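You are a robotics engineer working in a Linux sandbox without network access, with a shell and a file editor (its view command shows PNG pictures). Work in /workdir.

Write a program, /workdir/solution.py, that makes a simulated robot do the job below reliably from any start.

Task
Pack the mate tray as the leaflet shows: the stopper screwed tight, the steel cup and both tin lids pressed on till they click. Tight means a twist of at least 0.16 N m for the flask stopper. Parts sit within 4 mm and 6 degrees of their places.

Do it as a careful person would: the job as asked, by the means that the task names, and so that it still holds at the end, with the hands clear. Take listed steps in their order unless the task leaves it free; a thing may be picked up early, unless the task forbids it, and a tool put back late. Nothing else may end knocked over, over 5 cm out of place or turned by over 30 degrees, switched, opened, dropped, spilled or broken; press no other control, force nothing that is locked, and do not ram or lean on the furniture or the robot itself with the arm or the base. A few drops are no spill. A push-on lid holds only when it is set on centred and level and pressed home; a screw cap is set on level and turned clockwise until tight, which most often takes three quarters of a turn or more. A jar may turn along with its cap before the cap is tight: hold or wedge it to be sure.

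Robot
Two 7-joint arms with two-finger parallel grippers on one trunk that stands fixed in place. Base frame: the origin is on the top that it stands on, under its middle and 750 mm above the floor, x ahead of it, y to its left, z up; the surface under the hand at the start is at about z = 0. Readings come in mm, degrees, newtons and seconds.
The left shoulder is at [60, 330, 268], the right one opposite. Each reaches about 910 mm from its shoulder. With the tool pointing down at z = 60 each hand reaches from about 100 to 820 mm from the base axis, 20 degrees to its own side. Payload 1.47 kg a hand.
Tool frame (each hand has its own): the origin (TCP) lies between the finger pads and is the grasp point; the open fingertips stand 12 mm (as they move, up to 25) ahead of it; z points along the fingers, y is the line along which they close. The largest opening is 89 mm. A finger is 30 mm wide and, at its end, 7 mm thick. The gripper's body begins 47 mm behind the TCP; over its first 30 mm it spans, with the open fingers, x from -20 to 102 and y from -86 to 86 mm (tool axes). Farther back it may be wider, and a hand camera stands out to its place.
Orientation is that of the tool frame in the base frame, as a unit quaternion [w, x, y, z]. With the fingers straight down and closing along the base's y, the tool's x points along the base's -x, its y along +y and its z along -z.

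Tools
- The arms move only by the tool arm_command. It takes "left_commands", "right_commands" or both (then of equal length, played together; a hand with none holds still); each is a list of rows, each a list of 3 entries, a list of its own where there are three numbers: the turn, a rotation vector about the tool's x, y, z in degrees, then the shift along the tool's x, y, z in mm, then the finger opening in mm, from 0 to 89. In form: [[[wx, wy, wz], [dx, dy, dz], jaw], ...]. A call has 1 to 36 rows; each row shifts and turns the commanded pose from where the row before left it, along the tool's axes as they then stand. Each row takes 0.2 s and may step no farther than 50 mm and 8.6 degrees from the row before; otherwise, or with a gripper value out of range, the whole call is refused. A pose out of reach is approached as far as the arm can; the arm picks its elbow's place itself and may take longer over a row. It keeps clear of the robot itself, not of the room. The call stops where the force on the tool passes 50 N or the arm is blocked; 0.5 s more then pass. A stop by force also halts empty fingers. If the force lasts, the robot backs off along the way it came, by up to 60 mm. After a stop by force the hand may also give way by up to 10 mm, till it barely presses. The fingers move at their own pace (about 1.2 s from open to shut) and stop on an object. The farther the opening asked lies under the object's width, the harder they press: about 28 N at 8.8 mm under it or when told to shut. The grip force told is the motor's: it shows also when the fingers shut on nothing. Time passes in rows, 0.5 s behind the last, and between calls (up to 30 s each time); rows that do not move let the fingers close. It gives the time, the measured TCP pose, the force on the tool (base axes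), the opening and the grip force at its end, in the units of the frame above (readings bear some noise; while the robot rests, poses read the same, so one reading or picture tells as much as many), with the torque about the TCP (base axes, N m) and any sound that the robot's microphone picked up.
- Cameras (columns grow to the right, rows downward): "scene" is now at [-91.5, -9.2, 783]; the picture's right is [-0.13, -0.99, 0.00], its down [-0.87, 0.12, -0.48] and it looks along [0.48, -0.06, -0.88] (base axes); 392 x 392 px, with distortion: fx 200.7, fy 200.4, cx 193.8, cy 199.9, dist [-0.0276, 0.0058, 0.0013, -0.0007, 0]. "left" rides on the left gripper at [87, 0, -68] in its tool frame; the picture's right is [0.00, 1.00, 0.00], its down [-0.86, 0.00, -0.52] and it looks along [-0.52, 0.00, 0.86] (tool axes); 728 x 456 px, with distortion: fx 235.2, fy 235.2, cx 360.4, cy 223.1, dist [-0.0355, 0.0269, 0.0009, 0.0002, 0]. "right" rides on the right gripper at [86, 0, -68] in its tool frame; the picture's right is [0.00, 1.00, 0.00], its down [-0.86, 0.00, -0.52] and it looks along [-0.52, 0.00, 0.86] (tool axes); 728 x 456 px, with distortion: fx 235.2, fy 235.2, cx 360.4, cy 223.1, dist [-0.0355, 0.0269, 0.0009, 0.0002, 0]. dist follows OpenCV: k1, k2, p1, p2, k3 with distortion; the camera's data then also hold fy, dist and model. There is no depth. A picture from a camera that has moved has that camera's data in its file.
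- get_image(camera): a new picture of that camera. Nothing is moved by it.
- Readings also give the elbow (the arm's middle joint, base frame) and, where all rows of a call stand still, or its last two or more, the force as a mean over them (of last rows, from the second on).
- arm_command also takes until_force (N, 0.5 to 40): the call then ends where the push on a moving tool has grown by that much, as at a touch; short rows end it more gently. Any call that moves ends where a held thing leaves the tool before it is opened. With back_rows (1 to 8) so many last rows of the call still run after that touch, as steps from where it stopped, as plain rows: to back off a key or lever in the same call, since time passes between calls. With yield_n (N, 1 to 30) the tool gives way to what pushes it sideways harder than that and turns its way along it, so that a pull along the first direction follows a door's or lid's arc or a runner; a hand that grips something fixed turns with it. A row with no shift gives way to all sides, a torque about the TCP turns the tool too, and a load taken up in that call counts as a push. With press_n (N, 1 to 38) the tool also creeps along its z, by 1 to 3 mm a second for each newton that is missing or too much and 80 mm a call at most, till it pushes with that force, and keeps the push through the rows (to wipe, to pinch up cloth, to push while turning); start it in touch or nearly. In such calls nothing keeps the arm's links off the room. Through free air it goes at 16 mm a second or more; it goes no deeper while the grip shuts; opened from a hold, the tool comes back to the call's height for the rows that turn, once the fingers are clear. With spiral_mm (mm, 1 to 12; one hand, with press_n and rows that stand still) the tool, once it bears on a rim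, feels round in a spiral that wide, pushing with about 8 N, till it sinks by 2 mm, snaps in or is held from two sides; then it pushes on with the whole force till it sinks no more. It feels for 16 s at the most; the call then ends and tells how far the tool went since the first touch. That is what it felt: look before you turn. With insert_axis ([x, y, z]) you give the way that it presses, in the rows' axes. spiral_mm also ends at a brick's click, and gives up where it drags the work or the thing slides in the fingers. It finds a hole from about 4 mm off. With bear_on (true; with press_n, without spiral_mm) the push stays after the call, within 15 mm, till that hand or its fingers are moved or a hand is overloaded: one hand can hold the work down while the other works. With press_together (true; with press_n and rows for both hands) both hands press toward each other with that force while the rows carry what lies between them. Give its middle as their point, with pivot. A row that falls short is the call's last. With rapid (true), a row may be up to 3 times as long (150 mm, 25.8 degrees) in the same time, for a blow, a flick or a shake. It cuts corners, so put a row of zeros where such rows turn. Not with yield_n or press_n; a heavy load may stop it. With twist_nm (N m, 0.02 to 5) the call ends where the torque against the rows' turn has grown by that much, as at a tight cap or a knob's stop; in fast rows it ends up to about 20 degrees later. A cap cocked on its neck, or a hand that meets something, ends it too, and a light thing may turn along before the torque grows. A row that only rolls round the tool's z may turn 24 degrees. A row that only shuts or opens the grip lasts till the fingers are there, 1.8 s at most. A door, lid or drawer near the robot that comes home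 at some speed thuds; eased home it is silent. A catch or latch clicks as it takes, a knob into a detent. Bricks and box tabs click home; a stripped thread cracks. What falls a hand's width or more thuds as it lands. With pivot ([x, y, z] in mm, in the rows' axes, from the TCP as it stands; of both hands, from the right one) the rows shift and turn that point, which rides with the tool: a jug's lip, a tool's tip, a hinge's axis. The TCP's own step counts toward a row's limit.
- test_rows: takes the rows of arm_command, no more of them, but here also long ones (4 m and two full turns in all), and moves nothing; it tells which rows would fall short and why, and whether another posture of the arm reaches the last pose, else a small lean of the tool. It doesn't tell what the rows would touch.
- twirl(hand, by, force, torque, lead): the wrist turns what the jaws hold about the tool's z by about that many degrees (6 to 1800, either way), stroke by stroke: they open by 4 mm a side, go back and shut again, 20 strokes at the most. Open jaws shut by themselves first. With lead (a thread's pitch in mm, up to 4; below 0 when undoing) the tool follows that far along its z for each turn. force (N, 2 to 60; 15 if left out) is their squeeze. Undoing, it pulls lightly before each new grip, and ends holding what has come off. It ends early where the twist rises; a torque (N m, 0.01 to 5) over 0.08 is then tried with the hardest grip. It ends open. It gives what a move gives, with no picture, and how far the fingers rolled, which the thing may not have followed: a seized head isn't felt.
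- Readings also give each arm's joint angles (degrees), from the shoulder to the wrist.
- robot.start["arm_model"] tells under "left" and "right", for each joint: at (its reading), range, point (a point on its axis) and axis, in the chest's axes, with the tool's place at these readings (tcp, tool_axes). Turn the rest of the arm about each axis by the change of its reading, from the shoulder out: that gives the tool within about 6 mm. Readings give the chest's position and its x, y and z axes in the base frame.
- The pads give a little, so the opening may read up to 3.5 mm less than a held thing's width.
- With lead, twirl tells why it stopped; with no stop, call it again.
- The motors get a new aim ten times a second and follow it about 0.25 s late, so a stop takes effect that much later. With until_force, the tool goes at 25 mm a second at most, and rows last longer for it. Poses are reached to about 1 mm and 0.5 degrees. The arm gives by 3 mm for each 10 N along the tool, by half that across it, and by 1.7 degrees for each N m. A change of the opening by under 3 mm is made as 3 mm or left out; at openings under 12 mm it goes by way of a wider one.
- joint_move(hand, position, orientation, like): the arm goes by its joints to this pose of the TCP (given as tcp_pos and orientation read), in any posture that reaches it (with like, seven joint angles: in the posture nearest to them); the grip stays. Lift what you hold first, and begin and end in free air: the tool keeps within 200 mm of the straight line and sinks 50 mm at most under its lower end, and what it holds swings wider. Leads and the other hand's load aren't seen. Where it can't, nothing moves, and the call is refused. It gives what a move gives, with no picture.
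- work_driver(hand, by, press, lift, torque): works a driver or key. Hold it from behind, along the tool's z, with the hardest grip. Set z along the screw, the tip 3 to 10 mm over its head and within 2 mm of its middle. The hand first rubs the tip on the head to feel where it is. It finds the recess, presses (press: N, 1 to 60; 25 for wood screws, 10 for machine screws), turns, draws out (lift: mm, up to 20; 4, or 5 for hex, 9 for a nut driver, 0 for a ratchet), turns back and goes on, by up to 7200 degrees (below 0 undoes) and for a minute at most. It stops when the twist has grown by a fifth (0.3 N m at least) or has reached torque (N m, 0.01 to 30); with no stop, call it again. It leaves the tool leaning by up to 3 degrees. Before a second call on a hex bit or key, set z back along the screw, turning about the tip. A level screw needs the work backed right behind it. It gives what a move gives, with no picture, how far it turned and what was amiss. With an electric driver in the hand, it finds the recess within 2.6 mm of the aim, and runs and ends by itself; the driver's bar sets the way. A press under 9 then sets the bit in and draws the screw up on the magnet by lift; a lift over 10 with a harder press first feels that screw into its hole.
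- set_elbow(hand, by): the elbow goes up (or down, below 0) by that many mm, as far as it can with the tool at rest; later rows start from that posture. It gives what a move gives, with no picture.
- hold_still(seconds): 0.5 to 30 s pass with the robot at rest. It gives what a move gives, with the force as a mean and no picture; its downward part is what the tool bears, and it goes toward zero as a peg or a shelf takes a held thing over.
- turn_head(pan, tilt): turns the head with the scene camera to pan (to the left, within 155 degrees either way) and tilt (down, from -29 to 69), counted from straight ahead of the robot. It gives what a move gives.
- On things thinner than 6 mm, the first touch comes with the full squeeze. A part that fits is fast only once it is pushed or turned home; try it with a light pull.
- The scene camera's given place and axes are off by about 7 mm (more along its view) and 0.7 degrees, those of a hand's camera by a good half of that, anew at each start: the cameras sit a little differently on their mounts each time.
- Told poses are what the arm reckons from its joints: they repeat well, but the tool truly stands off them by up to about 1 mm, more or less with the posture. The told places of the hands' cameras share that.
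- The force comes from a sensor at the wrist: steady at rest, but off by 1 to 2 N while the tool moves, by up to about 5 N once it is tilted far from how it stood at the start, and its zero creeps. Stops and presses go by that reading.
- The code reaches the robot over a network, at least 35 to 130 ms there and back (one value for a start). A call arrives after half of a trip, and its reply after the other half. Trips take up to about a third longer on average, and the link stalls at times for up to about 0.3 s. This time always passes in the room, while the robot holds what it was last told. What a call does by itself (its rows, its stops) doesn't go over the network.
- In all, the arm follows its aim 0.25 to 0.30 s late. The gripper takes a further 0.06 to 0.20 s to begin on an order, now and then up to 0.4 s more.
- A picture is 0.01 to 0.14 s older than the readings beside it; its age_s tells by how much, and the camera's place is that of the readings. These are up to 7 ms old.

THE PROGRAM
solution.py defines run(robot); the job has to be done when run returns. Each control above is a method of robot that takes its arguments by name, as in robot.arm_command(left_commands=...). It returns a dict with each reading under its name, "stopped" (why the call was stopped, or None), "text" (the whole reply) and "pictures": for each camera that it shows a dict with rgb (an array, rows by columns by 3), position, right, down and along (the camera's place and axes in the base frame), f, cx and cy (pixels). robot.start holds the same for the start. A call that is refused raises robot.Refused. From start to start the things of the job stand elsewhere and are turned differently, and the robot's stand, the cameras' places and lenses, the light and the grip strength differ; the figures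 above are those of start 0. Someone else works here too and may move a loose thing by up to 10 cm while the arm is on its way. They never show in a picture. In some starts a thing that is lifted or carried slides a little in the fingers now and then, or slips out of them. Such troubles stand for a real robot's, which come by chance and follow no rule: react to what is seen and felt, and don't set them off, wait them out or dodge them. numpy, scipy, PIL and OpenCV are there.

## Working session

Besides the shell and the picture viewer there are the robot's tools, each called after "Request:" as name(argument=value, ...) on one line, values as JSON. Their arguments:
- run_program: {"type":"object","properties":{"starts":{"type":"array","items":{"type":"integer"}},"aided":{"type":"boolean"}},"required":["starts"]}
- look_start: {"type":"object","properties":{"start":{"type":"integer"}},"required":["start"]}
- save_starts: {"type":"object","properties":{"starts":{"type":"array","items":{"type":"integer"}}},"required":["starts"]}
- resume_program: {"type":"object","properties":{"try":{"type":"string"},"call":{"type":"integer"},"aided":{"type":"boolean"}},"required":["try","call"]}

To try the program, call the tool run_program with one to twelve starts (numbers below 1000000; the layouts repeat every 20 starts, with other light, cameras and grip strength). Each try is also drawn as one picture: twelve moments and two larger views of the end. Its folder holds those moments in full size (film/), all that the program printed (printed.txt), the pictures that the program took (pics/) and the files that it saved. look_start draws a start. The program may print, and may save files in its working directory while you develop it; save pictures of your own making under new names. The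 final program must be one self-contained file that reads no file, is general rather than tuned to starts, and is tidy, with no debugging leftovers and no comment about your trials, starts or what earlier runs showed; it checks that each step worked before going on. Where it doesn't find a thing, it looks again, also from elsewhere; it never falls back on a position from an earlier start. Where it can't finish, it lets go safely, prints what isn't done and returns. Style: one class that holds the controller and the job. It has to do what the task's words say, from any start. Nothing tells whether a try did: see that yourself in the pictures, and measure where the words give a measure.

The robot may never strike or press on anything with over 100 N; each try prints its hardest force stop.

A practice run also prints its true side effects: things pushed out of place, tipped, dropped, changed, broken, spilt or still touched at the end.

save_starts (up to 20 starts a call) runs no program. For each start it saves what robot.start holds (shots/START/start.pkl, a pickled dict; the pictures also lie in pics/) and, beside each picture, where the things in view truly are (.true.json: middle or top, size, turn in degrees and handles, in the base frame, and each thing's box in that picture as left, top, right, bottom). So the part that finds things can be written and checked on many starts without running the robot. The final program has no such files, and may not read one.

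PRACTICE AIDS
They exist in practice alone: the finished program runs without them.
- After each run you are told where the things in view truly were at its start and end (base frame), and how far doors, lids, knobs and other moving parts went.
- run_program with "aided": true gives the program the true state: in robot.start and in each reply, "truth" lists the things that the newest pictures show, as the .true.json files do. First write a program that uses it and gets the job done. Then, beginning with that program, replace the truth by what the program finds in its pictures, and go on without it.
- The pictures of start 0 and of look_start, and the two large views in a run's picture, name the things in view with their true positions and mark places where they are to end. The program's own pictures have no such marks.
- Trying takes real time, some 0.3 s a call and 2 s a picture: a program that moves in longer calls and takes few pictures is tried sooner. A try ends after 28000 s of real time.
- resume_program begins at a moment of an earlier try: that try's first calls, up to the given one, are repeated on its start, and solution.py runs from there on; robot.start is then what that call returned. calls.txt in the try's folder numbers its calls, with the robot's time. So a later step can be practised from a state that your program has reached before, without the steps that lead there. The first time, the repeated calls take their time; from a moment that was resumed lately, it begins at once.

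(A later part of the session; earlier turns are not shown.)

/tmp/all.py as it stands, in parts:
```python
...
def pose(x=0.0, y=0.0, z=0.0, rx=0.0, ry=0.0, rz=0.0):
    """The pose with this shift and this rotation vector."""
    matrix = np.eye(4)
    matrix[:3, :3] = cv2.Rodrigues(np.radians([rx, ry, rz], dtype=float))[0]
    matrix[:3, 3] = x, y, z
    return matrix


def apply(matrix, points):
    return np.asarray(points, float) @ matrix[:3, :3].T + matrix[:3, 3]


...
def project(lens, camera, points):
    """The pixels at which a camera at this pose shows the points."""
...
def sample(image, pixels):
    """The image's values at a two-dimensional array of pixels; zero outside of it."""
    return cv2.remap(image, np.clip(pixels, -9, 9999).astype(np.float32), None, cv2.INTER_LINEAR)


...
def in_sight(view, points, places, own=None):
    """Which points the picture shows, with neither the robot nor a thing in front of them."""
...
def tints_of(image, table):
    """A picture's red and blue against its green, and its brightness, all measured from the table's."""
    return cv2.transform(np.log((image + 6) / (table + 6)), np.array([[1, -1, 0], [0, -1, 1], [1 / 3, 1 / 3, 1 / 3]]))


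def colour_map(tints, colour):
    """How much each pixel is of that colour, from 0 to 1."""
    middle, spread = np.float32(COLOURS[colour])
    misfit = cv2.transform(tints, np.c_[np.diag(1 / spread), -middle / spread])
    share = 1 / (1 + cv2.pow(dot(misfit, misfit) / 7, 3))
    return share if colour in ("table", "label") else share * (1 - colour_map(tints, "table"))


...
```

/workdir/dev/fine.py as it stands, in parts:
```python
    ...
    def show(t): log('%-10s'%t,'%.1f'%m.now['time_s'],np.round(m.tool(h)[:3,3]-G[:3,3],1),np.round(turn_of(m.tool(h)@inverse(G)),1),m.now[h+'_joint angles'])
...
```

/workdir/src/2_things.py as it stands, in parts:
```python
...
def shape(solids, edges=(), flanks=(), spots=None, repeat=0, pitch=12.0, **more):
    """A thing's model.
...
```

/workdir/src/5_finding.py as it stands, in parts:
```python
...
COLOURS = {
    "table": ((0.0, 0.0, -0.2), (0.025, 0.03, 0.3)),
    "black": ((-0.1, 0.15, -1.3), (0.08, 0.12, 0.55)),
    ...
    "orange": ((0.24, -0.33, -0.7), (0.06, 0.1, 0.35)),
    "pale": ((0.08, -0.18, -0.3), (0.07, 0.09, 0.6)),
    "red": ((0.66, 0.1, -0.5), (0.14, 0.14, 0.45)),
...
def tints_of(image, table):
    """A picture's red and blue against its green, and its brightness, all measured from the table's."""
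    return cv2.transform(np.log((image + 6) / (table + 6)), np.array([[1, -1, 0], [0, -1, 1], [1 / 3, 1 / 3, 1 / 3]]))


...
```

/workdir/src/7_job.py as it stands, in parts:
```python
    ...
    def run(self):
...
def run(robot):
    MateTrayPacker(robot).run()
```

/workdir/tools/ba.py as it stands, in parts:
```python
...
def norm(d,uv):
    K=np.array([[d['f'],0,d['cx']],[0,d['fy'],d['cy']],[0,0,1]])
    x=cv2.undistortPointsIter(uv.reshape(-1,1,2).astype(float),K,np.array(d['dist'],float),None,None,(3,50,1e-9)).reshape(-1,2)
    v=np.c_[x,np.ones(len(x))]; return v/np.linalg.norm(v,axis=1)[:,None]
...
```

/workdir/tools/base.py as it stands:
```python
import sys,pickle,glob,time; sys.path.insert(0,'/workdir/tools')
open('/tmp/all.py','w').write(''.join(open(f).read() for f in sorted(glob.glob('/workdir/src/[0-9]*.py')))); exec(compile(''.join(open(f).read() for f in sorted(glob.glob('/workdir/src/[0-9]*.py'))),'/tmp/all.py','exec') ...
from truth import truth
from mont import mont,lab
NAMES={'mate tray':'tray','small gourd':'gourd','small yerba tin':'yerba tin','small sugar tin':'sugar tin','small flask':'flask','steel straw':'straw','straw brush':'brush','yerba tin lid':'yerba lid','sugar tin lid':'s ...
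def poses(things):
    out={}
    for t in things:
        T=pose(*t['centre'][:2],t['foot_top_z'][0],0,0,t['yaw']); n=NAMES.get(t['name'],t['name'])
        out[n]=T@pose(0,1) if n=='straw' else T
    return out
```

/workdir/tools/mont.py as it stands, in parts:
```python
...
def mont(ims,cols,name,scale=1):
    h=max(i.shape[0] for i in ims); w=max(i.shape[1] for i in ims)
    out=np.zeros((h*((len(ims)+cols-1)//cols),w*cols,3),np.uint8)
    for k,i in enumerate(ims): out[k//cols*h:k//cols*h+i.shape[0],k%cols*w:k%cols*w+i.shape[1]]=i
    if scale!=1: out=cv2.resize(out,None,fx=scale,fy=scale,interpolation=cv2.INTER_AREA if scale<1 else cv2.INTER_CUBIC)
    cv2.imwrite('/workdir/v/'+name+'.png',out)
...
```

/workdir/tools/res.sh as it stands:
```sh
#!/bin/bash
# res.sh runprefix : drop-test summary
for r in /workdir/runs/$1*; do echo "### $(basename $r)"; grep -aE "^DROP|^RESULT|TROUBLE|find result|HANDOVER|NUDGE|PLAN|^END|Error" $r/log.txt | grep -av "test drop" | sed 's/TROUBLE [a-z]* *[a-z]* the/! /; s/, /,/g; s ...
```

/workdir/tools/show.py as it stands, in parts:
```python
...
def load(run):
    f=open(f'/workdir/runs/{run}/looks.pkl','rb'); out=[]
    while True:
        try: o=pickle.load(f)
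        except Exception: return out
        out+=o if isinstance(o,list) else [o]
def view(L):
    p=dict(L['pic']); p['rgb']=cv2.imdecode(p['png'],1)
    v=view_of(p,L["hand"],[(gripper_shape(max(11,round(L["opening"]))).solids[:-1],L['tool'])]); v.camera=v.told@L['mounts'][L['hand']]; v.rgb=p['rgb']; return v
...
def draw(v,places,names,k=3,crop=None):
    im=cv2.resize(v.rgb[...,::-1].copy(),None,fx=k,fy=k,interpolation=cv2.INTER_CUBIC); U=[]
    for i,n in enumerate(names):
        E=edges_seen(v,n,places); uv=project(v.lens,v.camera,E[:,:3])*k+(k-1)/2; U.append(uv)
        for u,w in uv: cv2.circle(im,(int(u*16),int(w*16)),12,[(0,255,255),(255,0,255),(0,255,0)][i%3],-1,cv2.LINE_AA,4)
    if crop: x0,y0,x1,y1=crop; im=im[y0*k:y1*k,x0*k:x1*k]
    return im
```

View /workdir/runs/030_start80/film.png

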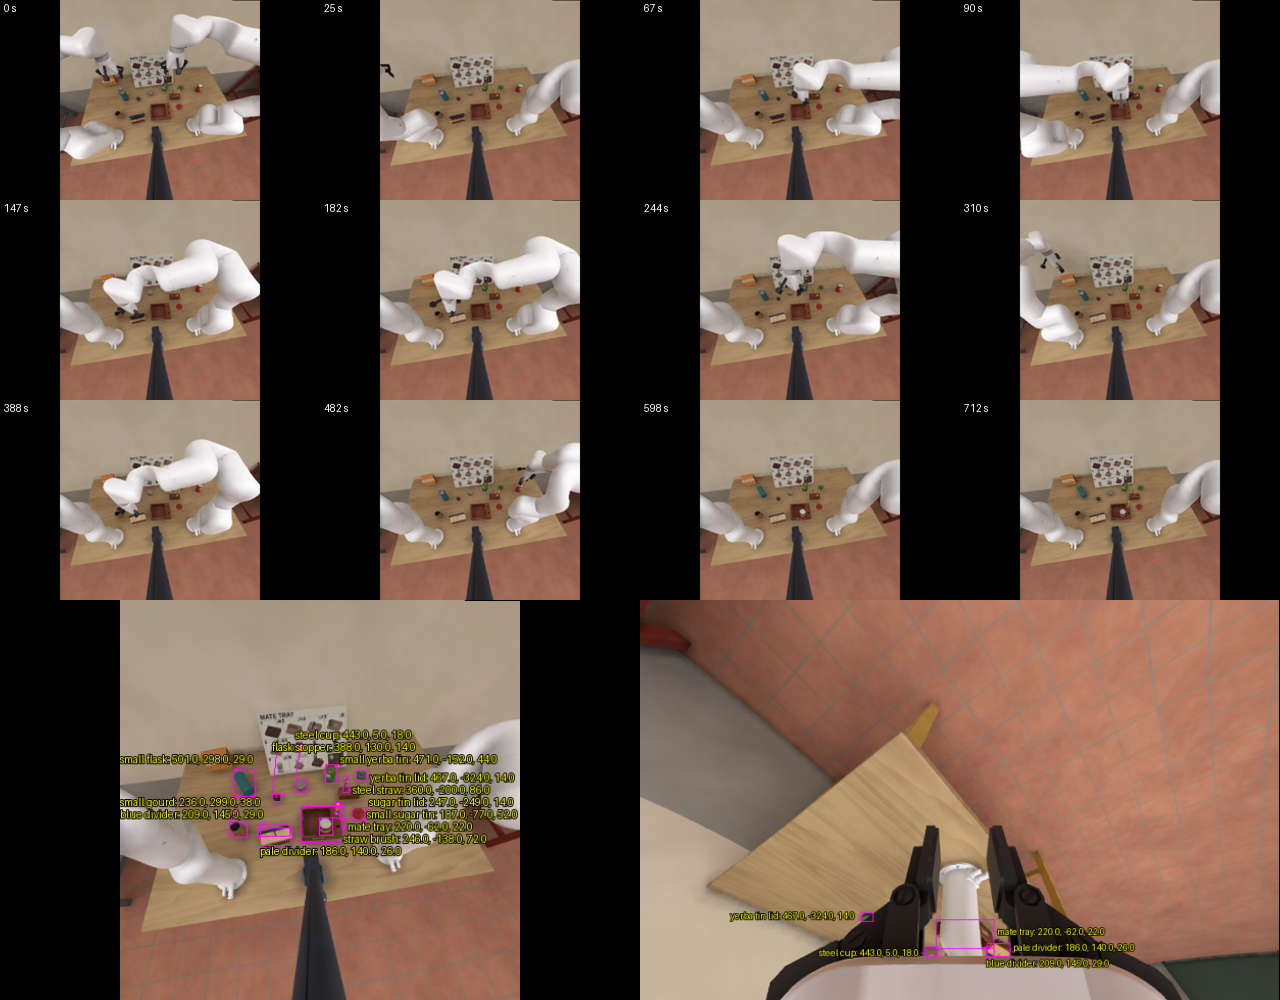

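```bash
cd /workdir; W=130 tools/res.sh 030_start8[23] | uniq; cat > tools/fall.py <<'E'
exec(open('/workdir/tools/show.py').read())
BACK={v:k for k,v in NAMES.items()}
def crops(run,name,idx,half=80,k=2,places=None):
    Ls=load(run); ims=[]
    for i in idx:
        L=Ls[i]; t=Ls[idx[-1]]['truth'][BACK.get(name,name)]; v=view(L)
        uv=project(v.lens,v.camera,np.array([t['centre']]))[0]
        x,y=int(np.clip(uv[0],half,728-half)),int(np.clip(uv[1],half,456-half))
        im=draw(v,places,[name],k) if places else cv2.resize(v.rgb[...,::-1],None,fx=k,fy=k,interpolation=cv2.INTER_CUBIC)
        ims.append(lab(im[(y-half)*k:(y+half)*k,(x-half)*k:(x+half)*k],'%s %d'%(run[-2:],i)))
    return ims
E
grep -a -m2 "find pale" runs/030_start8*/log.txt | cut -c12-250
```

```text
### 030_start82
PLAN pale divider right cost 3.3 lean 0 grip 0 [344. 210.   6.]
DROP pale divider carry
f pale divider False False
!  pale divider is nowhere to be seen
f pale divider False False
!  pale divider is nowhere to be seen
f pale divider False False
!  pale divider is nowhere to be seen
f pale divider False False
!  pale divider is nowhere to be seen
f pale divider False False
!  pale divider is nowhere to be seen
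RESULT pale divider False
PLAN sugar tin left cost 0.3 lean 0 grip 0 [ 182. -149.    0.]
DROP sugar tin (120,0,60)
f sugar tin False False
!  sugar tin is nowhere to be seen
f sugar tin False False
f sugar tin True ([-0.8,-0.4,-1.4],'tilt 90/90')
f sugar tin False False
PLAN sugar tin right cost 0.7 lean 0 grip 90 [180. 130.  28.]
HANDOVER cost 1.3 [380.0,-35.6,277.8,-45.0,-1.9,-4.5]
RESULT sugar tin True
PLAN brush right cost 0.2 lean 0 grip 0 [ 370. -333.    6.]
DROP brush carry
f brush True ([-1.1,2.5,1.0],'tilt 91/90')
f brush True ([-0.2,1.1,-1.3],'tilt 88/90')
TROUBLE brush neither hand can fetch the brush
f brush True ([-0.4,1.0,-1.9],'tilt 88/90')
TROUBLE brush neither hand can fetch the brush
f brush True ([-0.4,0.6,6.9],'tilt 98/90')
TROUBLE brush neither hand can fetch the brush
f brush True ([-0.3,1.3,-1.4],'tilt 88/90')
TROUBLE brush neither hand can fetch the brush
f brush True ([-0.4,1.1,-1.2],'tilt 88/90')
TROUBLE brush neither hand can fetch the brush
RESULT brush False
END packed 1 cpu 333 MB 445
### 030_start83
PLAN pale divider right cost 2.7 lean 0 grip 0 [238.  30.   6.]
DROP pale divider carry
f stand False False
f pale divider False False
f stand False False
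f pale divider False False
f stand False False
f pale divider False False
f stand False False
f pale divider True ([404.8,299.2,-12.2],'tilt 99/90')
f stand False False
!  stand is nowhere to be seen
f stand False False
!  stand is nowhere to be seen
f stand False False
!  stand is nowhere to be seen
f stand False False
!  stand is nowhere to be seen
f stand False False
!  stand is nowhere to be seen
RESULT pale divider False
PLAN sugar tin right cost 9.9 lean 25 grip 25 [ 164. -416.   -0.]
DROP sugar tin (120,0,60)
f sugar tin False False
f stand True ([-2.2,5.2,0.0],0)
f cup True ([0.3,-1.4,-0.0],0)
f sugar tin False False
f sugar tin True ([-0.2,-0.4,-0.3],'tilt 90/90')
f sugar tin True ([-0.2,-0.2,-0.7],'tilt 90/90')
PLAN sugar tin left cost 0.7 lean 0 grip 90 [311. 276.  28.]
HANDOVER cost 1.9 [380.0,35.4,277.6,44.5,5.5,-13.3]
!  left hand fell short: stopped in row 5 (left hand): the held thing left the tool
f sugar tin True ([0.1,1.3,-0.4],'tilt 90/90')
f sugar tin True ([0.1,1.2,-0.7],'tilt 89/90')
PLAN sugar tin right cost 4.2 lean 0 grip 89 [299. 303.  28.]
HANDOVER cost 5.6 [341.0,-32.8,297.5,-65.1,26.5,-33.5]
RESULT sugar tin True
PLAN brush right cost 9.1 lean 25 grip 25 [ 431. -500.    6.]
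DROP brush carry
f brush True ([0.1,-0.2,-0.6],0)
PLAN brush right cost 8.7 lean 25 grip 25 [ 383. -388.   -1.]
RESULT brush True
END packed 2 cpu 257 MB 428
art80/log.txt:  find pale divider fallen look 22 [('0.52 0.00', ([37.0, -126.7, -9.7], 'tilt 22/68')), ('0.52 0.01', ([37.9, -129.3, -5.7], 'tilt 152/68')), ('0.50 0.00', ([-13.9, 5.0, -25.7], 'tilt 44/68')), ('0.50 0.00', ([-14.5, 5.0, -2
art80/log.txt:  find pale divider fallen look 22 [('0.51 0.00', ([-16.9, 5.8, -29.5], 'tilt 39/68')), ('0.51 0.00', ([-13.9, 8.8, -32.3], 'tilt 138/68')), ('0.51 0.00', ([-17.6, 1.1, -19.5], 'tilt 36/68')), ('0.51 0.00', ([-12.6, 5.2, -22.
art81/log.txt:  find pale divider fallen look 22 [('0.57 0.00', ([36.0, -13.3, -24.9], 'tilt 102/90')), ('0.57 0.00', ([29.2, -14.0, -7.1], 'tilt 79/90')), ('0.55 0.00', ([4.7, -2.6, 1.1], 'tilt 76/90')), ('0.55 0.00', ([-2.2, 0.8, 2.7], '
art81/log.txt:  find pale divider fallen look 22 [('0.58 0.00', ([35.7, -13.4, -24.7], 'tilt 102/90')), ('0.58 0.00', ([35.0, -12.3, -27.1], 'tilt 77/90')), ('0.57 0.00', ([49.6, -16.4, -52.8], 'tilt 99/90')), ('0.57 0.00', ([52.1, -17.3, 
art82/log.txt:  find pale divider fallen look 22 [('0.74 0.00', ([-14.9, 0.2, -17.2], 'tilt 147/114')), ('0.74 0.00', ([-6.2, -0.0, -11.4], 'tilt 29/114')), ('0.74 0.00', ([-21.6, 3.7, -39.8], 'tilt 173/114')), ('0.74 0.00', ([-22.1, 5.2, 
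art82/log.txt:  find pale divider fallen look 22 [('0.74 0.00', ([-14.5, -0.6, -11.5], 'tilt 18/114')), ('0.74 0.00', ([-19.5, -2.8, -25.1], 'tilt 162/114')), ('0.74 0.00', ([-19.7, -2.6, -24.4], 'tilt 163/114')), ('0.74 0.00', ([-18.0, -1
art83/log.txt:  find pale divider fallen look 22 [('0.53 0.00', ([18.0, 18.6, -32.9], 'tilt 167/90')), ('0.53 0.00', ([20.8, 11.8, -39.2], 'tilt 19/90')), ('0.53 0.00', ([18.7, -2.0, -26.1], 'tilt 143/90')), ('0.53 0.00', ([-2.6, -2.5, -16
art83/log.txt:  find pale divider fallen look 22 [('0.53 0.00', ([-1.4, -7.6, -26.0], 'tilt 151/90')), ('0.53 0.00', ([-0.8, -8.6, -29.6], 'tilt 28/90')), ('0.53 0.00', ([12.2, 3.0, -8.9], 'tilt 35/90')), ('0.53 0.00', ([14.8, 4.3, -11.5],
```

```bash
cd /workdir; cat > /tmp/a.py <<'E'
exec(open('/workdir/tools/fall.py').read())
ims=[]
for s in (80,81,82,83): ims+=crops('030_start%d'%s,'pale divider',[20,21,22],90,2)
mont(ims,6,'a',0.85)
E
python /tmp/a.py
```

```text
(no output)
```

View /workdir/v/a.png

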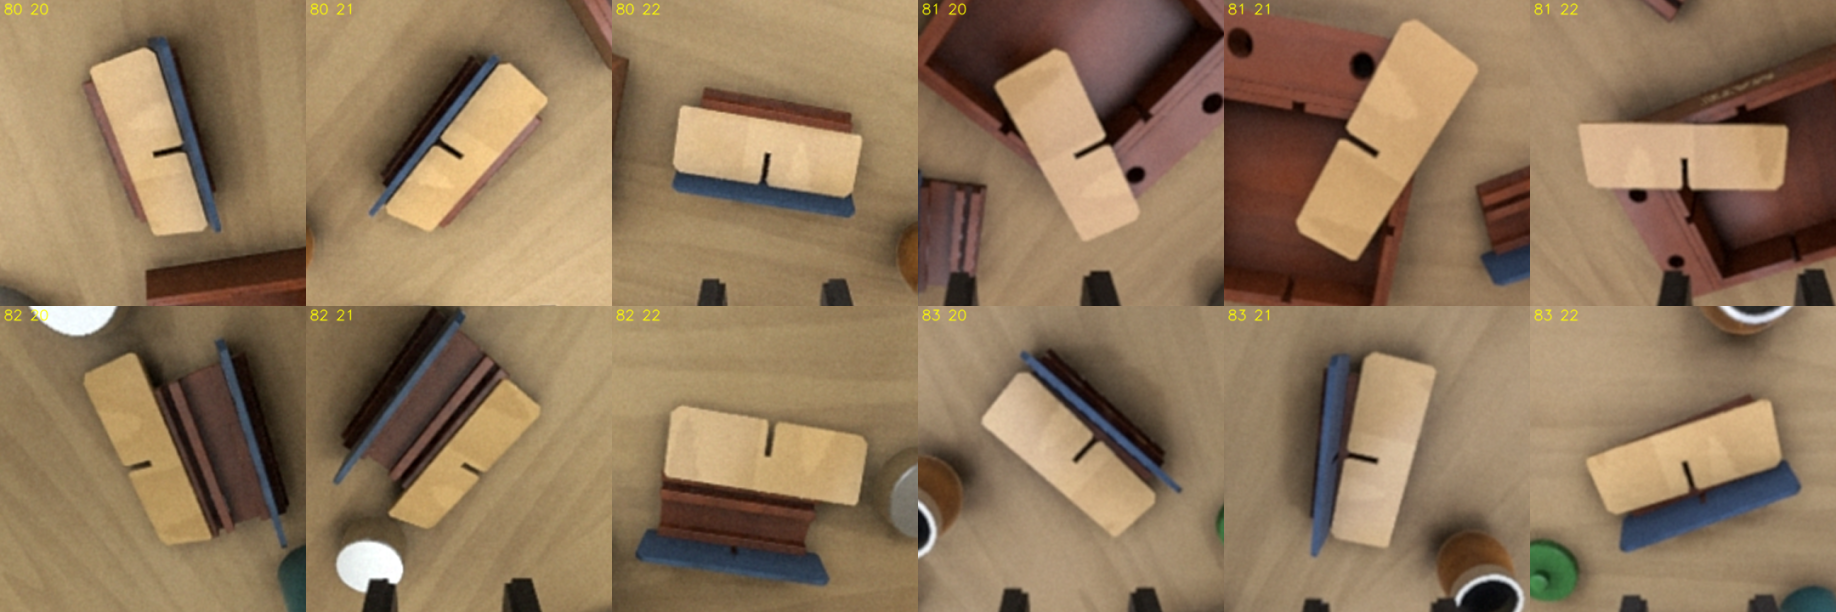

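```bash
cd /workdir; cat > /tmp/a.py <<'E'
exec(open('/workdir/tools/fall.py').read())
for s in (80,81,82,83):
    Ls=load('030_start%d'%s)
    for i in (20,21,22):
        L=Ls[i]; t=L['truth']['pale divider']; v=view(L); ti=tints_of(v.image,L['tables'][L['hand']])
        T=pose(*t['centre'],rz=t['yaw']); P=apply(T,[(x,0,0) for x in np.linspace(-55,55,24) if abs(x)>6]); x=sample(ti,project(v.lens,v.camera,P)[None])[0]
        print(s,i,np.round(x.mean(0),2),np.round(x.std(0),2),'pale %.2f table %.2f'%(colour_map(x[None],'pale').mean(),colour_map(x[None],'table').mean()),t['tilt'],t['yaw'])
ims=[]
L=load('030_start83')[22]; v=view(L); ti=tints_of(v.image,L['tables'][L['hand']])
ims+=[v.rgb[...,::-1].copy(),cv2.cvtColor(np.uint8(255*colour_map(ti,'pale')),8),cv2.cvtColor(np.uint8(255*colour_map(ti,'table')),8),cv2.cvtColor(np.uint8(np.clip(128+200*ti[...,2],0,255)),8)]
mont(ims,2,'a')
E
python /tmp/a.py; grep -a "find sugar\|^DROP sugar" runs/030_start8[123]/log.txt | cut -c15-260 | sed 's/, /,/g'
```

```text
80 20 [-0.02  0.    0.4 ] [0.01 0.02 0.02] pale 0.12 table 0.73 68 -84.0
80 21 [ 0.01 -0.08  0.41] [0.01 0.01 0.02] pale 0.71 table 0.19 68 -84.0
80 22 [-0.02  0.01  0.41] [0.01 0.02 0.03] pale 0.12 table 0.68 68 -84.0
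81 20 [-0.02  0.02  0.3 ] [0.01 0.03 0.05] pale 0.11 table 0.71 90 -27.0
81 21 [ 0.01 -0.09  0.21] [0.01 0.02 0.04] pale 0.73 table 0.24 90 -27.0
81 22 [-0.01  0.02  0.29] [0.01 0.04 0.05] pale 0.14 table 0.70 90 -27.0
82 20 [ 0.02 -0.14  0.18] [0.01 0.02 0.03] pale 0.96 table 0.03 114 -97.0
82 21 [ 0.02 -0.14  0.26] [0.01 0.01 0.03] pale 0.96 table 0.02 114 -97.0
82 22 [-0.   -0.04  0.33] [0.01 0.04 0.05] pale 0.38 table 0.53 114 -97.0
83 20 [-0.   -0.02  0.32] [0.02 0.04 0.05] pale 0.23 table 0.67 90 -70.0
83 21 [-0.01  0.01  0.31] [0.01 0.04 0.05] pale 0.12 table 0.73 90 -70.0
83 22 [ 0.02 -0.08  0.3 ] [0.01 0.01 0.03] pale 0.74 table 0.20 90 -70.0
81/log.txt:  find sugar tin standing look 70 [('0.64 0.59',([-0.4,0.5,-0.0],0)),('0.50 0.58',([-0.4,0.5,-0.0],46)),('0.49 0.56',([-0.4,0.5,-0.0],-30)),('0.48 0.57',([-0.4,0.5,-0.0],-35))]
81/log.txt:  find sugar tin fallen look 70 [('0.59 0.29',([-30.2,3.6,7.5],48)),('0.59 0.21',([7.1,49.9,28.8],-76)),('0.58 0.38',([-8.3,-3.0,-0.3],57)),('0.57 0.11',([-13.2,41.4,9.1],-73))]
81/log.txt:DROP sugar tin (120,0,60)
81/log.txt:  find sugar tin standing look 76 [('0.46 0.09',([-99.3,195.7,14.5],'tilt 0/90')),('0.45 0.15',([-20.2,-19.7,14.5],'tilt 0/90')),('0.44 0.13',([-72.9,212.7,14.5],'tilt 0/90')),('0.42 0.08',([-80.1,177.8,14.5],'tilt 0
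81/log.txt:  find sugar tin fallen look 76 [('0.67 0.00',([-27.1,3.3,3.9],'tilt 58/90')),('0.64 0.14',([-41.7,9.4,10.7],'tilt 68/90')),('0.63 0.00',([-33.2,-11.5,-9.9],'tilt 35/90')),('0.62 0.00',([-32.8,-1.3,-18.2],'tilt 42/90
81/log.txt:  find sugar tin standing look 76 [('0.48 0.10',([140.2,387.1,14.5],'tilt 0/90')),('0.47 0.04',([173.3,383.0,14.5],'tilt 0/90')),('0.47 0.07',([147.3,405.3,14.5],'tilt 0/90')),('0.47 0.06',([131.0,406.0,14.5],'tilt 0
81/log.txt:  find sugar tin fallen look 76 [('0.65 0.00',([-32.1,8.7,-17.8],'tilt 54/90')),('0.62 0.14',([-31.8,4.5,14.5],'tilt 57/90')),('0.61 0.00',([48.7,-30.7,-15.7],'tilt 88/90')),('0.61 0.00',([-29.3,-1.1,-2.4],'tilt 33/9
81/log.txt:  find sugar tin standing look 84 [('0.47 0.16',([-22.0,-2.7,14.5],'tilt 0/90')),('0.46 0.09',([190.8,-837.3,14.5],'tilt 0/90')),('0.45 0.07',([163.6,468.4,14.5],'tilt 0/90')),('0.44 0.08',([193.5,-851.0,14.5],'tilt 
81/log.txt:  find sugar tin fallen look 84 [('0.67 0.00',([-30.9,21.4,-6.0],'tilt 69/90')),('0.67 0.00',([0.7,-24.8,-28.2],'tilt 2/90')),('0.67 0.01',([-29.6,1.0,6.3],'tilt 57/90')),('0.65 0.01',([-11.4,16.7,16.5],'tilt 81/90')
81/log.txt:  find sugar tin standing look 92 [('0.46 0.07',([195.0,461.0,14.5],'tilt 0/90')),('0.46 0.03',([224.8,450.8,14.5],'tilt 0/90')),('0.46 0.07',([194.1,461.3,14.5],'tilt 0/90')),('0.45 0.14',([-19.5,-21.4,14.5],'tilt 0
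81/log.txt:  find sugar tin fallen look 92 [('0.67 0.00',([-0.1,1.4,-15.3],'tilt 53/90')),('0.65 0.51',([-0.7,0.0,-1.0],'tilt 90/90')),('0.64 0.07',([-4.6,33.0,-1.9],'tilt 83/90')),('0.64 0.29',([-2.5,13.6,-0.1],'tilt 85/90'))]
81/log.txt:  find sugar tin standing look 95 [('0.47 0.15',([-9.1,-37.1,14.5],'tilt 0/90')),('0.45 0.20',([1.1,-16.8,14.5],'tilt 0/90')),('0.42 0.17',([-21.2,-3.0,14.5],'tilt 0/90')),('0.41 0.16',([-9.0,-37.1,14.5],'tilt 0/90')
81/log.txt:  find sugar tin fallen look 95 [('0.71 0.00',([-3.3,20.3,-14.2],'tilt 63/90')),('0.69 0.00',([-0.4,2.6,-11.7],'tilt 56/90')),('0.69 0.00',([-36.7,8.5,-10.6],'tilt 85/90')),('0.67 0.29',([-2.4,13.9,-0.2],'tilt 87/90'
81/log.txt:  find sugar tin standing look 101 [('0.71 0.58',([-0.6,0.9,-0.0],0)),('0.54 0.57',([-0.6,0.9,-0.0],58))]
81/log.txt:  find sugar tin fallen look 101 [('0.65 0.58',([-0.6,0.8,1.0],-11)),('0.62 0.43',([-10.4,14.4,3.8],-6)),('0.60 0.24',([-14.6,-15.9,3.2],-61)),('0.60 0.00',([-43.9,31.6,39.6],-8))]
82/log.txt:DROP sugar tin (120,0,60)
82/log.txt:  find sugar tin standing look 160 [('0.46 0.15',([10.3,-0.6,14.5],'tilt 0/90')),('0.44 0.12',([27.0,-21.8,14.5],'tilt 0/90')),('0.43 0.17',([-4.0,0.6,14.5],'tilt 0/90')),('0.42 0.11',([9.5,-21.8,14.5],'tilt 0/90'))]
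82/log.txt:  find sugar tin fallen look 160 [('0.66 0.00',([-8.8,21.1,-10.5],'tilt 55/90')),('0.66 0.00',([0.4,28.3,-41.9],'tilt 55/90')),('0.66 0.00',([-24.0,-26.6,-22.6],'tilt 69/90')),('0.64 0.10',([-25.4,-27.9,3.1],'tilt 84
82/log.txt:  find sugar tin standing look 160 [('0.45 0.07',([208.8,385.5,14.5],'tilt 0/90')),('0.45 0.06',([219.1,405.8,14.5],'tilt 0/90')),('0.45 0.09',([192.9,385.0,14.5],'tilt 0/90')),('0.45 0.09',([193.0,405.3,14.5],'tilt 
82/log.txt:  find sugar tin fallen look 160 [('0.66 0.00',([-12.1,22.1,-3.6],'tilt 62/90')),('0.65 0.11',([-5.6,45.9,1.5],'tilt 86/90')),('0.65 0.00',([-8.8,-7.0,-21.1],'tilt 52/90')),('0.65 0.00',([-5.3,33.6,-23.4],'tilt 70/90
82/log.txt:  find sugar tin standing look 168 [('0.47 0.19',([27.7,-3.0,14.5],'tilt 0/90')),('0.46 0.21',([28.0,-2.8,14.5],'tilt 0/90')),('0.45 0.12',([343.6,-847.8,14.5],'tilt 0/90')),('0.44 0.02',([290.4,453.6,14.5],'tilt 0/9
82/log.txt:  find sugar tin fallen look 168 [('0.66 0.00',([-13.5,-15.6,-7.1],'tilt 62/90')),('0.65 0.00',([-12.5,9.4,-26.5],'tilt 54/90')),('0.65 0.08',([-30.0,22.0,7.7],'tilt 86/90')),('0.65 0.00',([-9.4,5.6,-18.5],'tilt 51/9
82/log.txt:  find sugar tin standing look 176 [('0.49 0.20',([28.1,-3.4,14.5],'tilt 0/90')),('0.45 0.15',([382.3,-32.1,14.5],'tilt 0/90')),('0.44 0.18',([33.2,-6.9,14.5],'tilt 0/90')),('0.44 0.09',([431.9,480.7,14.5],'tilt 0/90
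82/log.txt:  find sugar tin fallen look 176 [('0.67 0.00',([-43.4,-28.6,-20.2],'tilt 110/90')),('0.65 0.00',([-33.1,-7.4,-7.7],'tilt 104/90')),('0.64 0.00',([-15.1,13.1,-12.0],'tilt 61/90')),('0.64 0.00',([-24.7,30.3,-11.8],'ti
82/log.txt:  find sugar tin standing look 184 [('0.50 0.21',([28.1,-3.2,14.5],'tilt 0/90')),('0.48 0.15',([372.2,-31.4,14.5],'tilt 0/90')),('0.45 0.23',([407.7,-30.5,14.5],'tilt 0/90')),('0.44 0.22',([347.3,-264.8,14.5],'tilt 0
82/log.txt:  find sugar tin fallen look 184 [('0.64 0.00',([-9.2,13.1,-11.8],'tilt 68/90')),('0.63 0.12',([-29.5,15.3,0.8],'tilt 82/90')),('0.63 0.00',([6.2,9.2,-21.4],'tilt 38/90')),('0.63 0.00',([-2.4,-9.2,-13.7],'tilt 54/90'
82/log.txt:  find sugar tin standing look 187 [('0.47 0.13',([7.9,-54.2,14.5],'tilt 0/90')),('0.46 0.12',([15.6,-35.9,14.5],'tilt 0/90')),('0.41 0.11',([27.0,-62.3,14.5],'tilt 0/90')),('0.41 0.13',([-136.4,-387.0,14.5],'tilt 0/
82/log.txt:  find sugar tin fallen look 187 [('0.46 0.20',([-6.1,-2.6,8.7],'tilt 113/90')),('0.45 0.02',([2.6,-15.9,11.8],'tilt 96/90')),('0.45 0.22',([-4.7,7.1,1.0],'tilt 87/90')),('0.44 0.04',([-19.3,9.6,-4.7],'tilt 95/90'))]
82/log.txt:  find sugar tin standing look 187 [('0.48 0.18',([-2.5,-54.7,14.5],'tilt 0/90')),('0.43 0.15',([30.7,-53.0,14.5],'tilt 0/90')),('0.42 0.16',([-142.6,-395.2,14.5],'tilt 0/90')),('0.41 0.23',([33.9,-20.3,14.5],'tilt 0
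82/log.txt:  find sugar tin fallen look 187 [('0.64 0.02',([-20.1,28.1,16.9],'tilt 77/90')),('0.62 0.12',([-15.8,30.8,14.0],'tilt 76/90')),('0.62 0.01',([-9.1,32.2,3.2],'tilt 70/90')),('0.60 0.04',([-1.9,53.8,7.8],'tilt 94/90')
82/log.txt:  find sugar tin standing look 195 [('0.46 0.20',([33.9,-13.0,14.5],'tilt 0/90')),('0.45 0.20',([32.0,-17.3,14.5],'tilt 0/90')),('0.44 0.12',([344.4,-847.4,14.5],'tilt 0/90')),('0.43 0.09',([357.0,-824.6,14.5],'tilt 
82/log.txt:  find sugar tin fallen look 195 [('0.63 0.00',([-22.1,-6.7,25.1],'tilt 94/90')),('0.59 0.06',([-12.9,33.9,8.6],'tilt 95/90')),('0.59 0.01',([-7.7,34.3,1.4],'tilt 68/90')),('0.58 0.00',([-14.3,13.8,33.3],'tilt 102/90
82/log.txt:  find sugar tin standing look 203 [('0.49 0.18',([32.9,-8.5,14.5],'tilt 0/90')),('0.45 0.19',([32.1,-16.8,14.5],'tilt 0/90')),('0.43 0.08',([433.7,480.6,14.5],'tilt 0/90')),('0.43 0.10',([404.6,480.6,14.5],'tilt 0/9
82/log.txt:  find sugar tin fallen look 203 [('0.63 0.01',([-32.6,-9.3,-3.9],'tilt 103/90')),('0.62 0.00',([-19.4,1.8,25.1],'tilt 110/90')),('0.62 0.62',([-0.8,-0.4,-1.4],'tilt 90/90')),('0.60 0.00',([-13.5,19.0,-14.2],'tilt 61
82/log.txt:  find sugar tin standing look 206 [('0.48 0.18',([33.0,-7.1,14.5],'tilt 0/90')),('0.41 0.17',([33.2,-4.6,14.5],'tilt 0/90')),('0.40 0.17',([13.9,-4.7,14.5],'tilt 0/90')),('0.40 0.18',([24.6,-2.0,14.5],'tilt 0/90'))]
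82/log.txt:  find sugar tin fallen look 206 [('0.63 0.00',([-13.2,21.0,-11.2],'tilt 64/90')),('0.62 0.00',([14.2,10.2,-23.5],'tilt 35/90')),('0.62 0.00',([-9.5,-6.3,-17.9],'tilt 51/90')),('0.61 0.00',([-12.0,20.9,-14.1],'tilt 8
83/log.txt:DROP sugar tin (120,0,60)
83/log.txt:  find sugar tin standing look 160 [('0.50 0.06',([19.9,-58.3,14.5],'tilt 0/90')),('0.48 0.12',([-20.2,39.3,14.5],'tilt 0/90')),('0.46 0.15',([-14.8,54.2,14.5],'tilt 0/90')),('0.45 0.15',([-9.7,50.1,14.5],'tilt 0/90'
83/log.txt:  find sugar tin fallen look 160 [('0.60 0.08',([-24.0,-4.0,59.2],'tilt 12/90')),('0.59 0.00',([20.4,57.7,-14.6],'tilt 96/90')),('0.59 0.00',([3.0,30.5,-21.4],'tilt 62/90')),('0.59 0.00',([-1.6,54.2,-16.4],'tilt 88/9
83/log.txt:  find sugar tin standing look 160 [('0.49 0.10',([0.9,-34.7,14.5],'tilt 0/90')),('0.48 0.12',([-15.2,52.5,14.5],'tilt 0/90')),('0.46 0.16',([-9.7,50.4,14.5],'tilt 0/90')),('0.45 0.12',([97.0,189.8,14.5],'tilt 0/90')
83/log.txt:  find sugar tin fallen look 160 [('0.63 0.00',([9.0,61.8,-35.3],'tilt 80/90')),('0.62 0.01',([-3.6,50.1,-5.1],'tilt 83/90')),('0.62 0.00',([21.7,59.0,-17.9],'tilt 97/90')),('0.61 0.00',([5.0,34.6,0.7],'tilt 70/90'))
83/log.txt:  find sugar tin standing look 168 [('0.48 0.19',([35.7,-11.0,14.5],'tilt 0/90')),('0.44 0.14',([18.3,-19.1,14.5],'tilt 0/90')),('0.43 0.12',([270.3,-1025.0,14.5],'tilt 0/90')),('0.41 0.11',([230.0,-1025.0,14.5],'til
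83/log.txt:  find sugar tin fallen look 168 [('0.65 0.60',([-0.2,-0.4,-0.3],'tilt 90/90')),('0.64 0.60',([-0.2,-0.4,-0.4],'tilt 90/90')),('0.60 0.00',([-16.9,-12.9,30.2],'tilt 93/90')),('0.60 0.16',([-0.3,32.4,19.4],'tilt 93/90
83/log.txt:  find sugar tin standing look 171 [('0.47 0.17',([35.9,-11.2,14.5],'tilt 0/90')),('0.43 0.15',([-3.0,42.7,14.5],'tilt 0/90')),('0.43 0.16',([6.1,-4.1,14.5],'tilt 0/90')),('0.42 0.13',([24.4,-54.1,14.5],'tilt 0/90'))
83/log.txt:  find sugar tin fallen look 171 [('0.69 0.00',([-33.6,-4.8,-34.4],'tilt 103/90')),('0.67 0.00',([-30.0,-2.0,-12.5],'tilt 95/90')),('0.67 0.00',([-3.4,35.0,-28.8],'tilt 103/90')),('0.67 0.59',([-0.2,-0.2,-0.7],'tilt 
83/log.txt:  find sugar tin standing look 177 [('0.49 0.11',([121.4,212.0,14.5],'tilt 0/90')),('0.48 0.06',([145.4,185.8,14.5],'tilt 0/90')),('0.47 0.05',([178.9,186.1,14.5],'tilt 0/90')),('0.47 0.11',([121.9,221.2,14.5],'tilt 
83/log.txt:  find sugar tin fallen look 177 [('0.64 0.63',([0.1,1.3,-0.4],'tilt 90/90')),('0.63 0.00',([-4.4,2.5,-6.8],'tilt 72/90')),('0.61 0.02',([-6.5,42.2,-8.3],'tilt 90/90')),('0.60 0.15',([22.3,47.3,22.9],'tilt 81/90'))]
83/log.txt:  find sugar tin standing look 180 [('0.48 0.14',([23.5,-9.5,14.5],'tilt 0/90')),('0.47 0.13',([0.9,60.8,14.5],'tilt 0/90')),('0.44 0.12',([-0.7,59.1,14.5],'tilt 0/90')),('0.43 0.14',([15.1,85.1,14.5],'tilt 0/90'))]
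83/log.txt:  find sugar tin fallen look 180 [('0.72 0.65',([0.1,1.2,-0.7],'tilt 89/90')),('0.70 0.64',([0.1,1.1,-0.7],'tilt 89/90')),('0.68 0.13',([3.8,7.1,3.9],'tilt 91/90')),('0.67 0.00',([0.9,-1.2,-18.0],'tilt 83/90'))]
```

View /workdir/v/a.png

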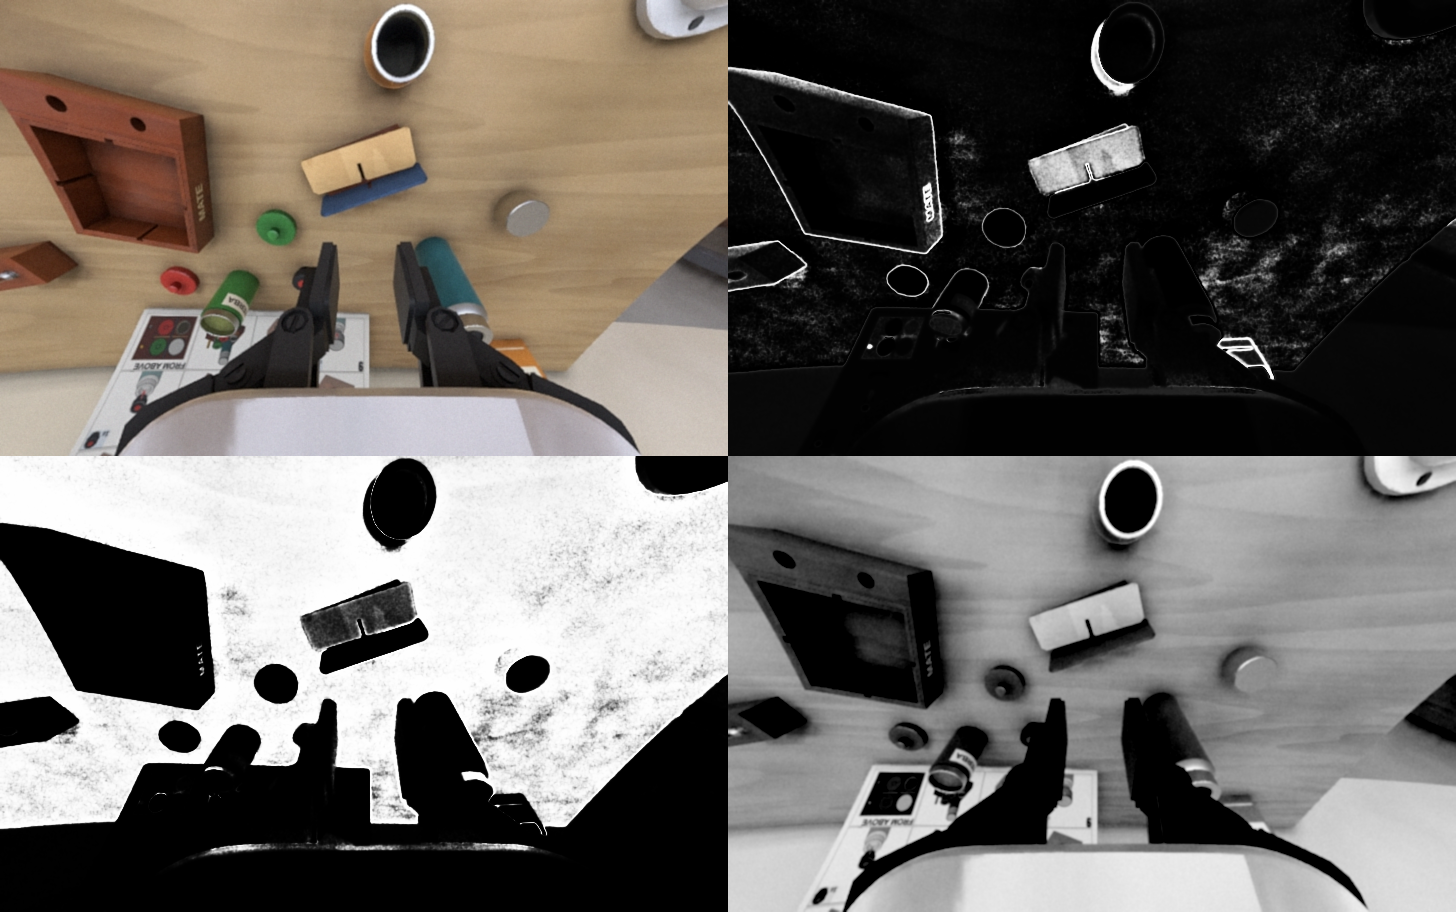

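```bash
cd /workdir; cat > /tmp/a.py <<'E'
exec(open('/workdir/tools/fall.py').read())
P=np.array([(x,y,0.) for x in range(60,600,10) for y in range(-550,550,10)])
out=[]
for r in sorted(glob.glob('/workdir/runs/029_*')+glob.glob('/workdir/runs/030_*')):
    Ls=load(r.split('/')[-1]); X=[]
    for L in Ls[14:120:3]:
        if L['held'] or L['tool'][2,3]<200: continue
        v=view(L); ti=tints_of(v.image,L['tables'][L['hand']]); Q=P[np.linalg.norm(P-v.camera[:3,3],axis=1)<450]
        s=in_sight(v,Q,L['places'])
        if s.any(): X.append(sample(ti,project(v.lens,v.camera,Q[s])[None])[0])
    X=np.vstack(X); X=X[(np.abs(X[:,0])<.06)&(np.abs(X[:,1])<.12)]
    print(r[-2:],np.round(np.percentile(X[:,2],[1,10,50,90,99]),2),np.round(np.percentile(X[:,1],[1,10,90]),2),np.round(np.percentile(X[:,0],[1,99]),2))
E
python /tmp/a.py
```

```text
62 [-0.63 -0.19  0.05  0.22  0.3 ] [-0.06 -0.04  0.02] [-0.03  0.04]
63 [-0.48 -0.1   0.06  0.19  0.25] [-0.06 -0.04  0.01] [-0.03  0.03]
64 [-0.53 -0.13  0.12  0.24  0.32] [-0.06 -0.04  0.  ] [-0.04  0.03]
65 [-0.47 -0.13  0.08  0.22  0.3 ] [-0.07 -0.05 -0.01] [-0.04  0.02]
66 [-0.73 -0.24  0.02  0.22  0.3 ] [-0.07 -0.05 -0.01] [-0.04  0.02]
67 [-0.68 -0.27 -0.01  0.23  0.32] [-0.04 -0.02  0.02] [-0.04  0.03]
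68 [-0.52 -0.15  0.06  0.2   0.28] [-0.05 -0.03  0.01] [-0.04  0.03]
69 [-0.57 -0.26 -0.01  0.16  0.27] [-0.07 -0.04  0.01] [-0.03  0.04]
70 [-0.46 -0.15  0.05  0.22  0.29] [-0.07 -0.05  0.02] [-0.03  0.03]
71 [-0.49 -0.21  0.06  0.29  0.35] [-0.05 -0.04  0.02] [-0.03  0.03]
72 [-0.49 -0.15  0.02  0.15  0.25] [-0.04 -0.03  0.02] [-0.03  0.03]
73 [-0.51 -0.2   0.02  0.24  0.33] [-0.04 -0.03  0.02] [-0.03  0.04]
80 [-0.49 -0.13  0.04  0.16  0.29] [-0.06 -0.05 -0.  ] [-0.04  0.03]
81 [-0.63 -0.24 -0.01  0.13  0.21] [-0.05 -0.03  0.01] [-0.04  0.03]
82 [-0.66 -0.23  0.07  0.24  0.32] [-0.09 -0.05  0.01] [-0.04  0.03]
83 [-0.54 -0.16  0.03  0.17  0.28] [-0.05 -0.03  0.02] [-0.03  0.03]
```

```bash
cd /workdir; cp -r src /tmp/src_030; python - <<'E'
def sub(f,a,b,c=1):
    s=open(f).read(); assert s.count(a)>=1,(f,a); open(f,'w').write(s.replace(a,b) if c==0 else s.replace(a,b,c))
F='src/5_finding.py'; R='src/6_robot.py'
sub(F,'''    """A picture's red and blue against its green, and its brightness, all measured from the table's."""
    return cv2.transform(np.log((image + 6) / (table + 6)), np.array([[1, -1, 0], [0, -1, 1], [1 / 3, 1 / 3, 1 / 3]]))
''','''    """A picture's red and blue against its green, and its brightness, all measured from the table's nearby."""
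    tints = cv2.transform(np.log((image + 6) / (table + 6)), np.array([[1, -1, 0], [0, -1, 1], [1 / 3] * 3]))
    coarse, around = tints[4::8, 4::8], 0
    for _ in range(3):
        bare = colour_map(coarse - around, "table")[..., None]
        sums = cv2.GaussianBlur(np.dstack([coarse * bare, bare]), (0, 0), 8)
        around = sums[..., :3] / (sums[..., 3:] + 0.01)
    return tints - cv2.resize(around, image.shape[1::-1])
''')
sub(F,'"table": ((0.0, 0.0, -0.2), (0.025, 0.03, 0.3)),','"table": ((0.0, 0.0, -0.28), (0.025, 0.03, 0.19)),')
sub(F,'"pale": ((0.08, -0.18, -0.3), (0.07, 0.09, 0.6)),','"pale": ((0.04, -0.1, 0.0), (0.05, 0.09, 0.5)),')
E
cat > /tmp/a.py <<'E'
exec(open('/workdir/tools/fall.py').read())
ims=[]
for s,i in ((80,20),(81,22),(82,22),(83,21)):
    L=load('030_start%d'%s)[i]; v=view(L); ti=tints_of(v.image,L['tables'][L['hand']])
    ims+=[v.rgb[...,::-1].copy(),cv2.cvtColor(np.uint8(255*colour_map(ti,'pale')),8),cv2.cvtColor(np.uint8(255*colour_map(ti,'table')),8)]
mont(ims,3,'a',.65)
E
python /tmp/a.py
```

```text
(no output)
```

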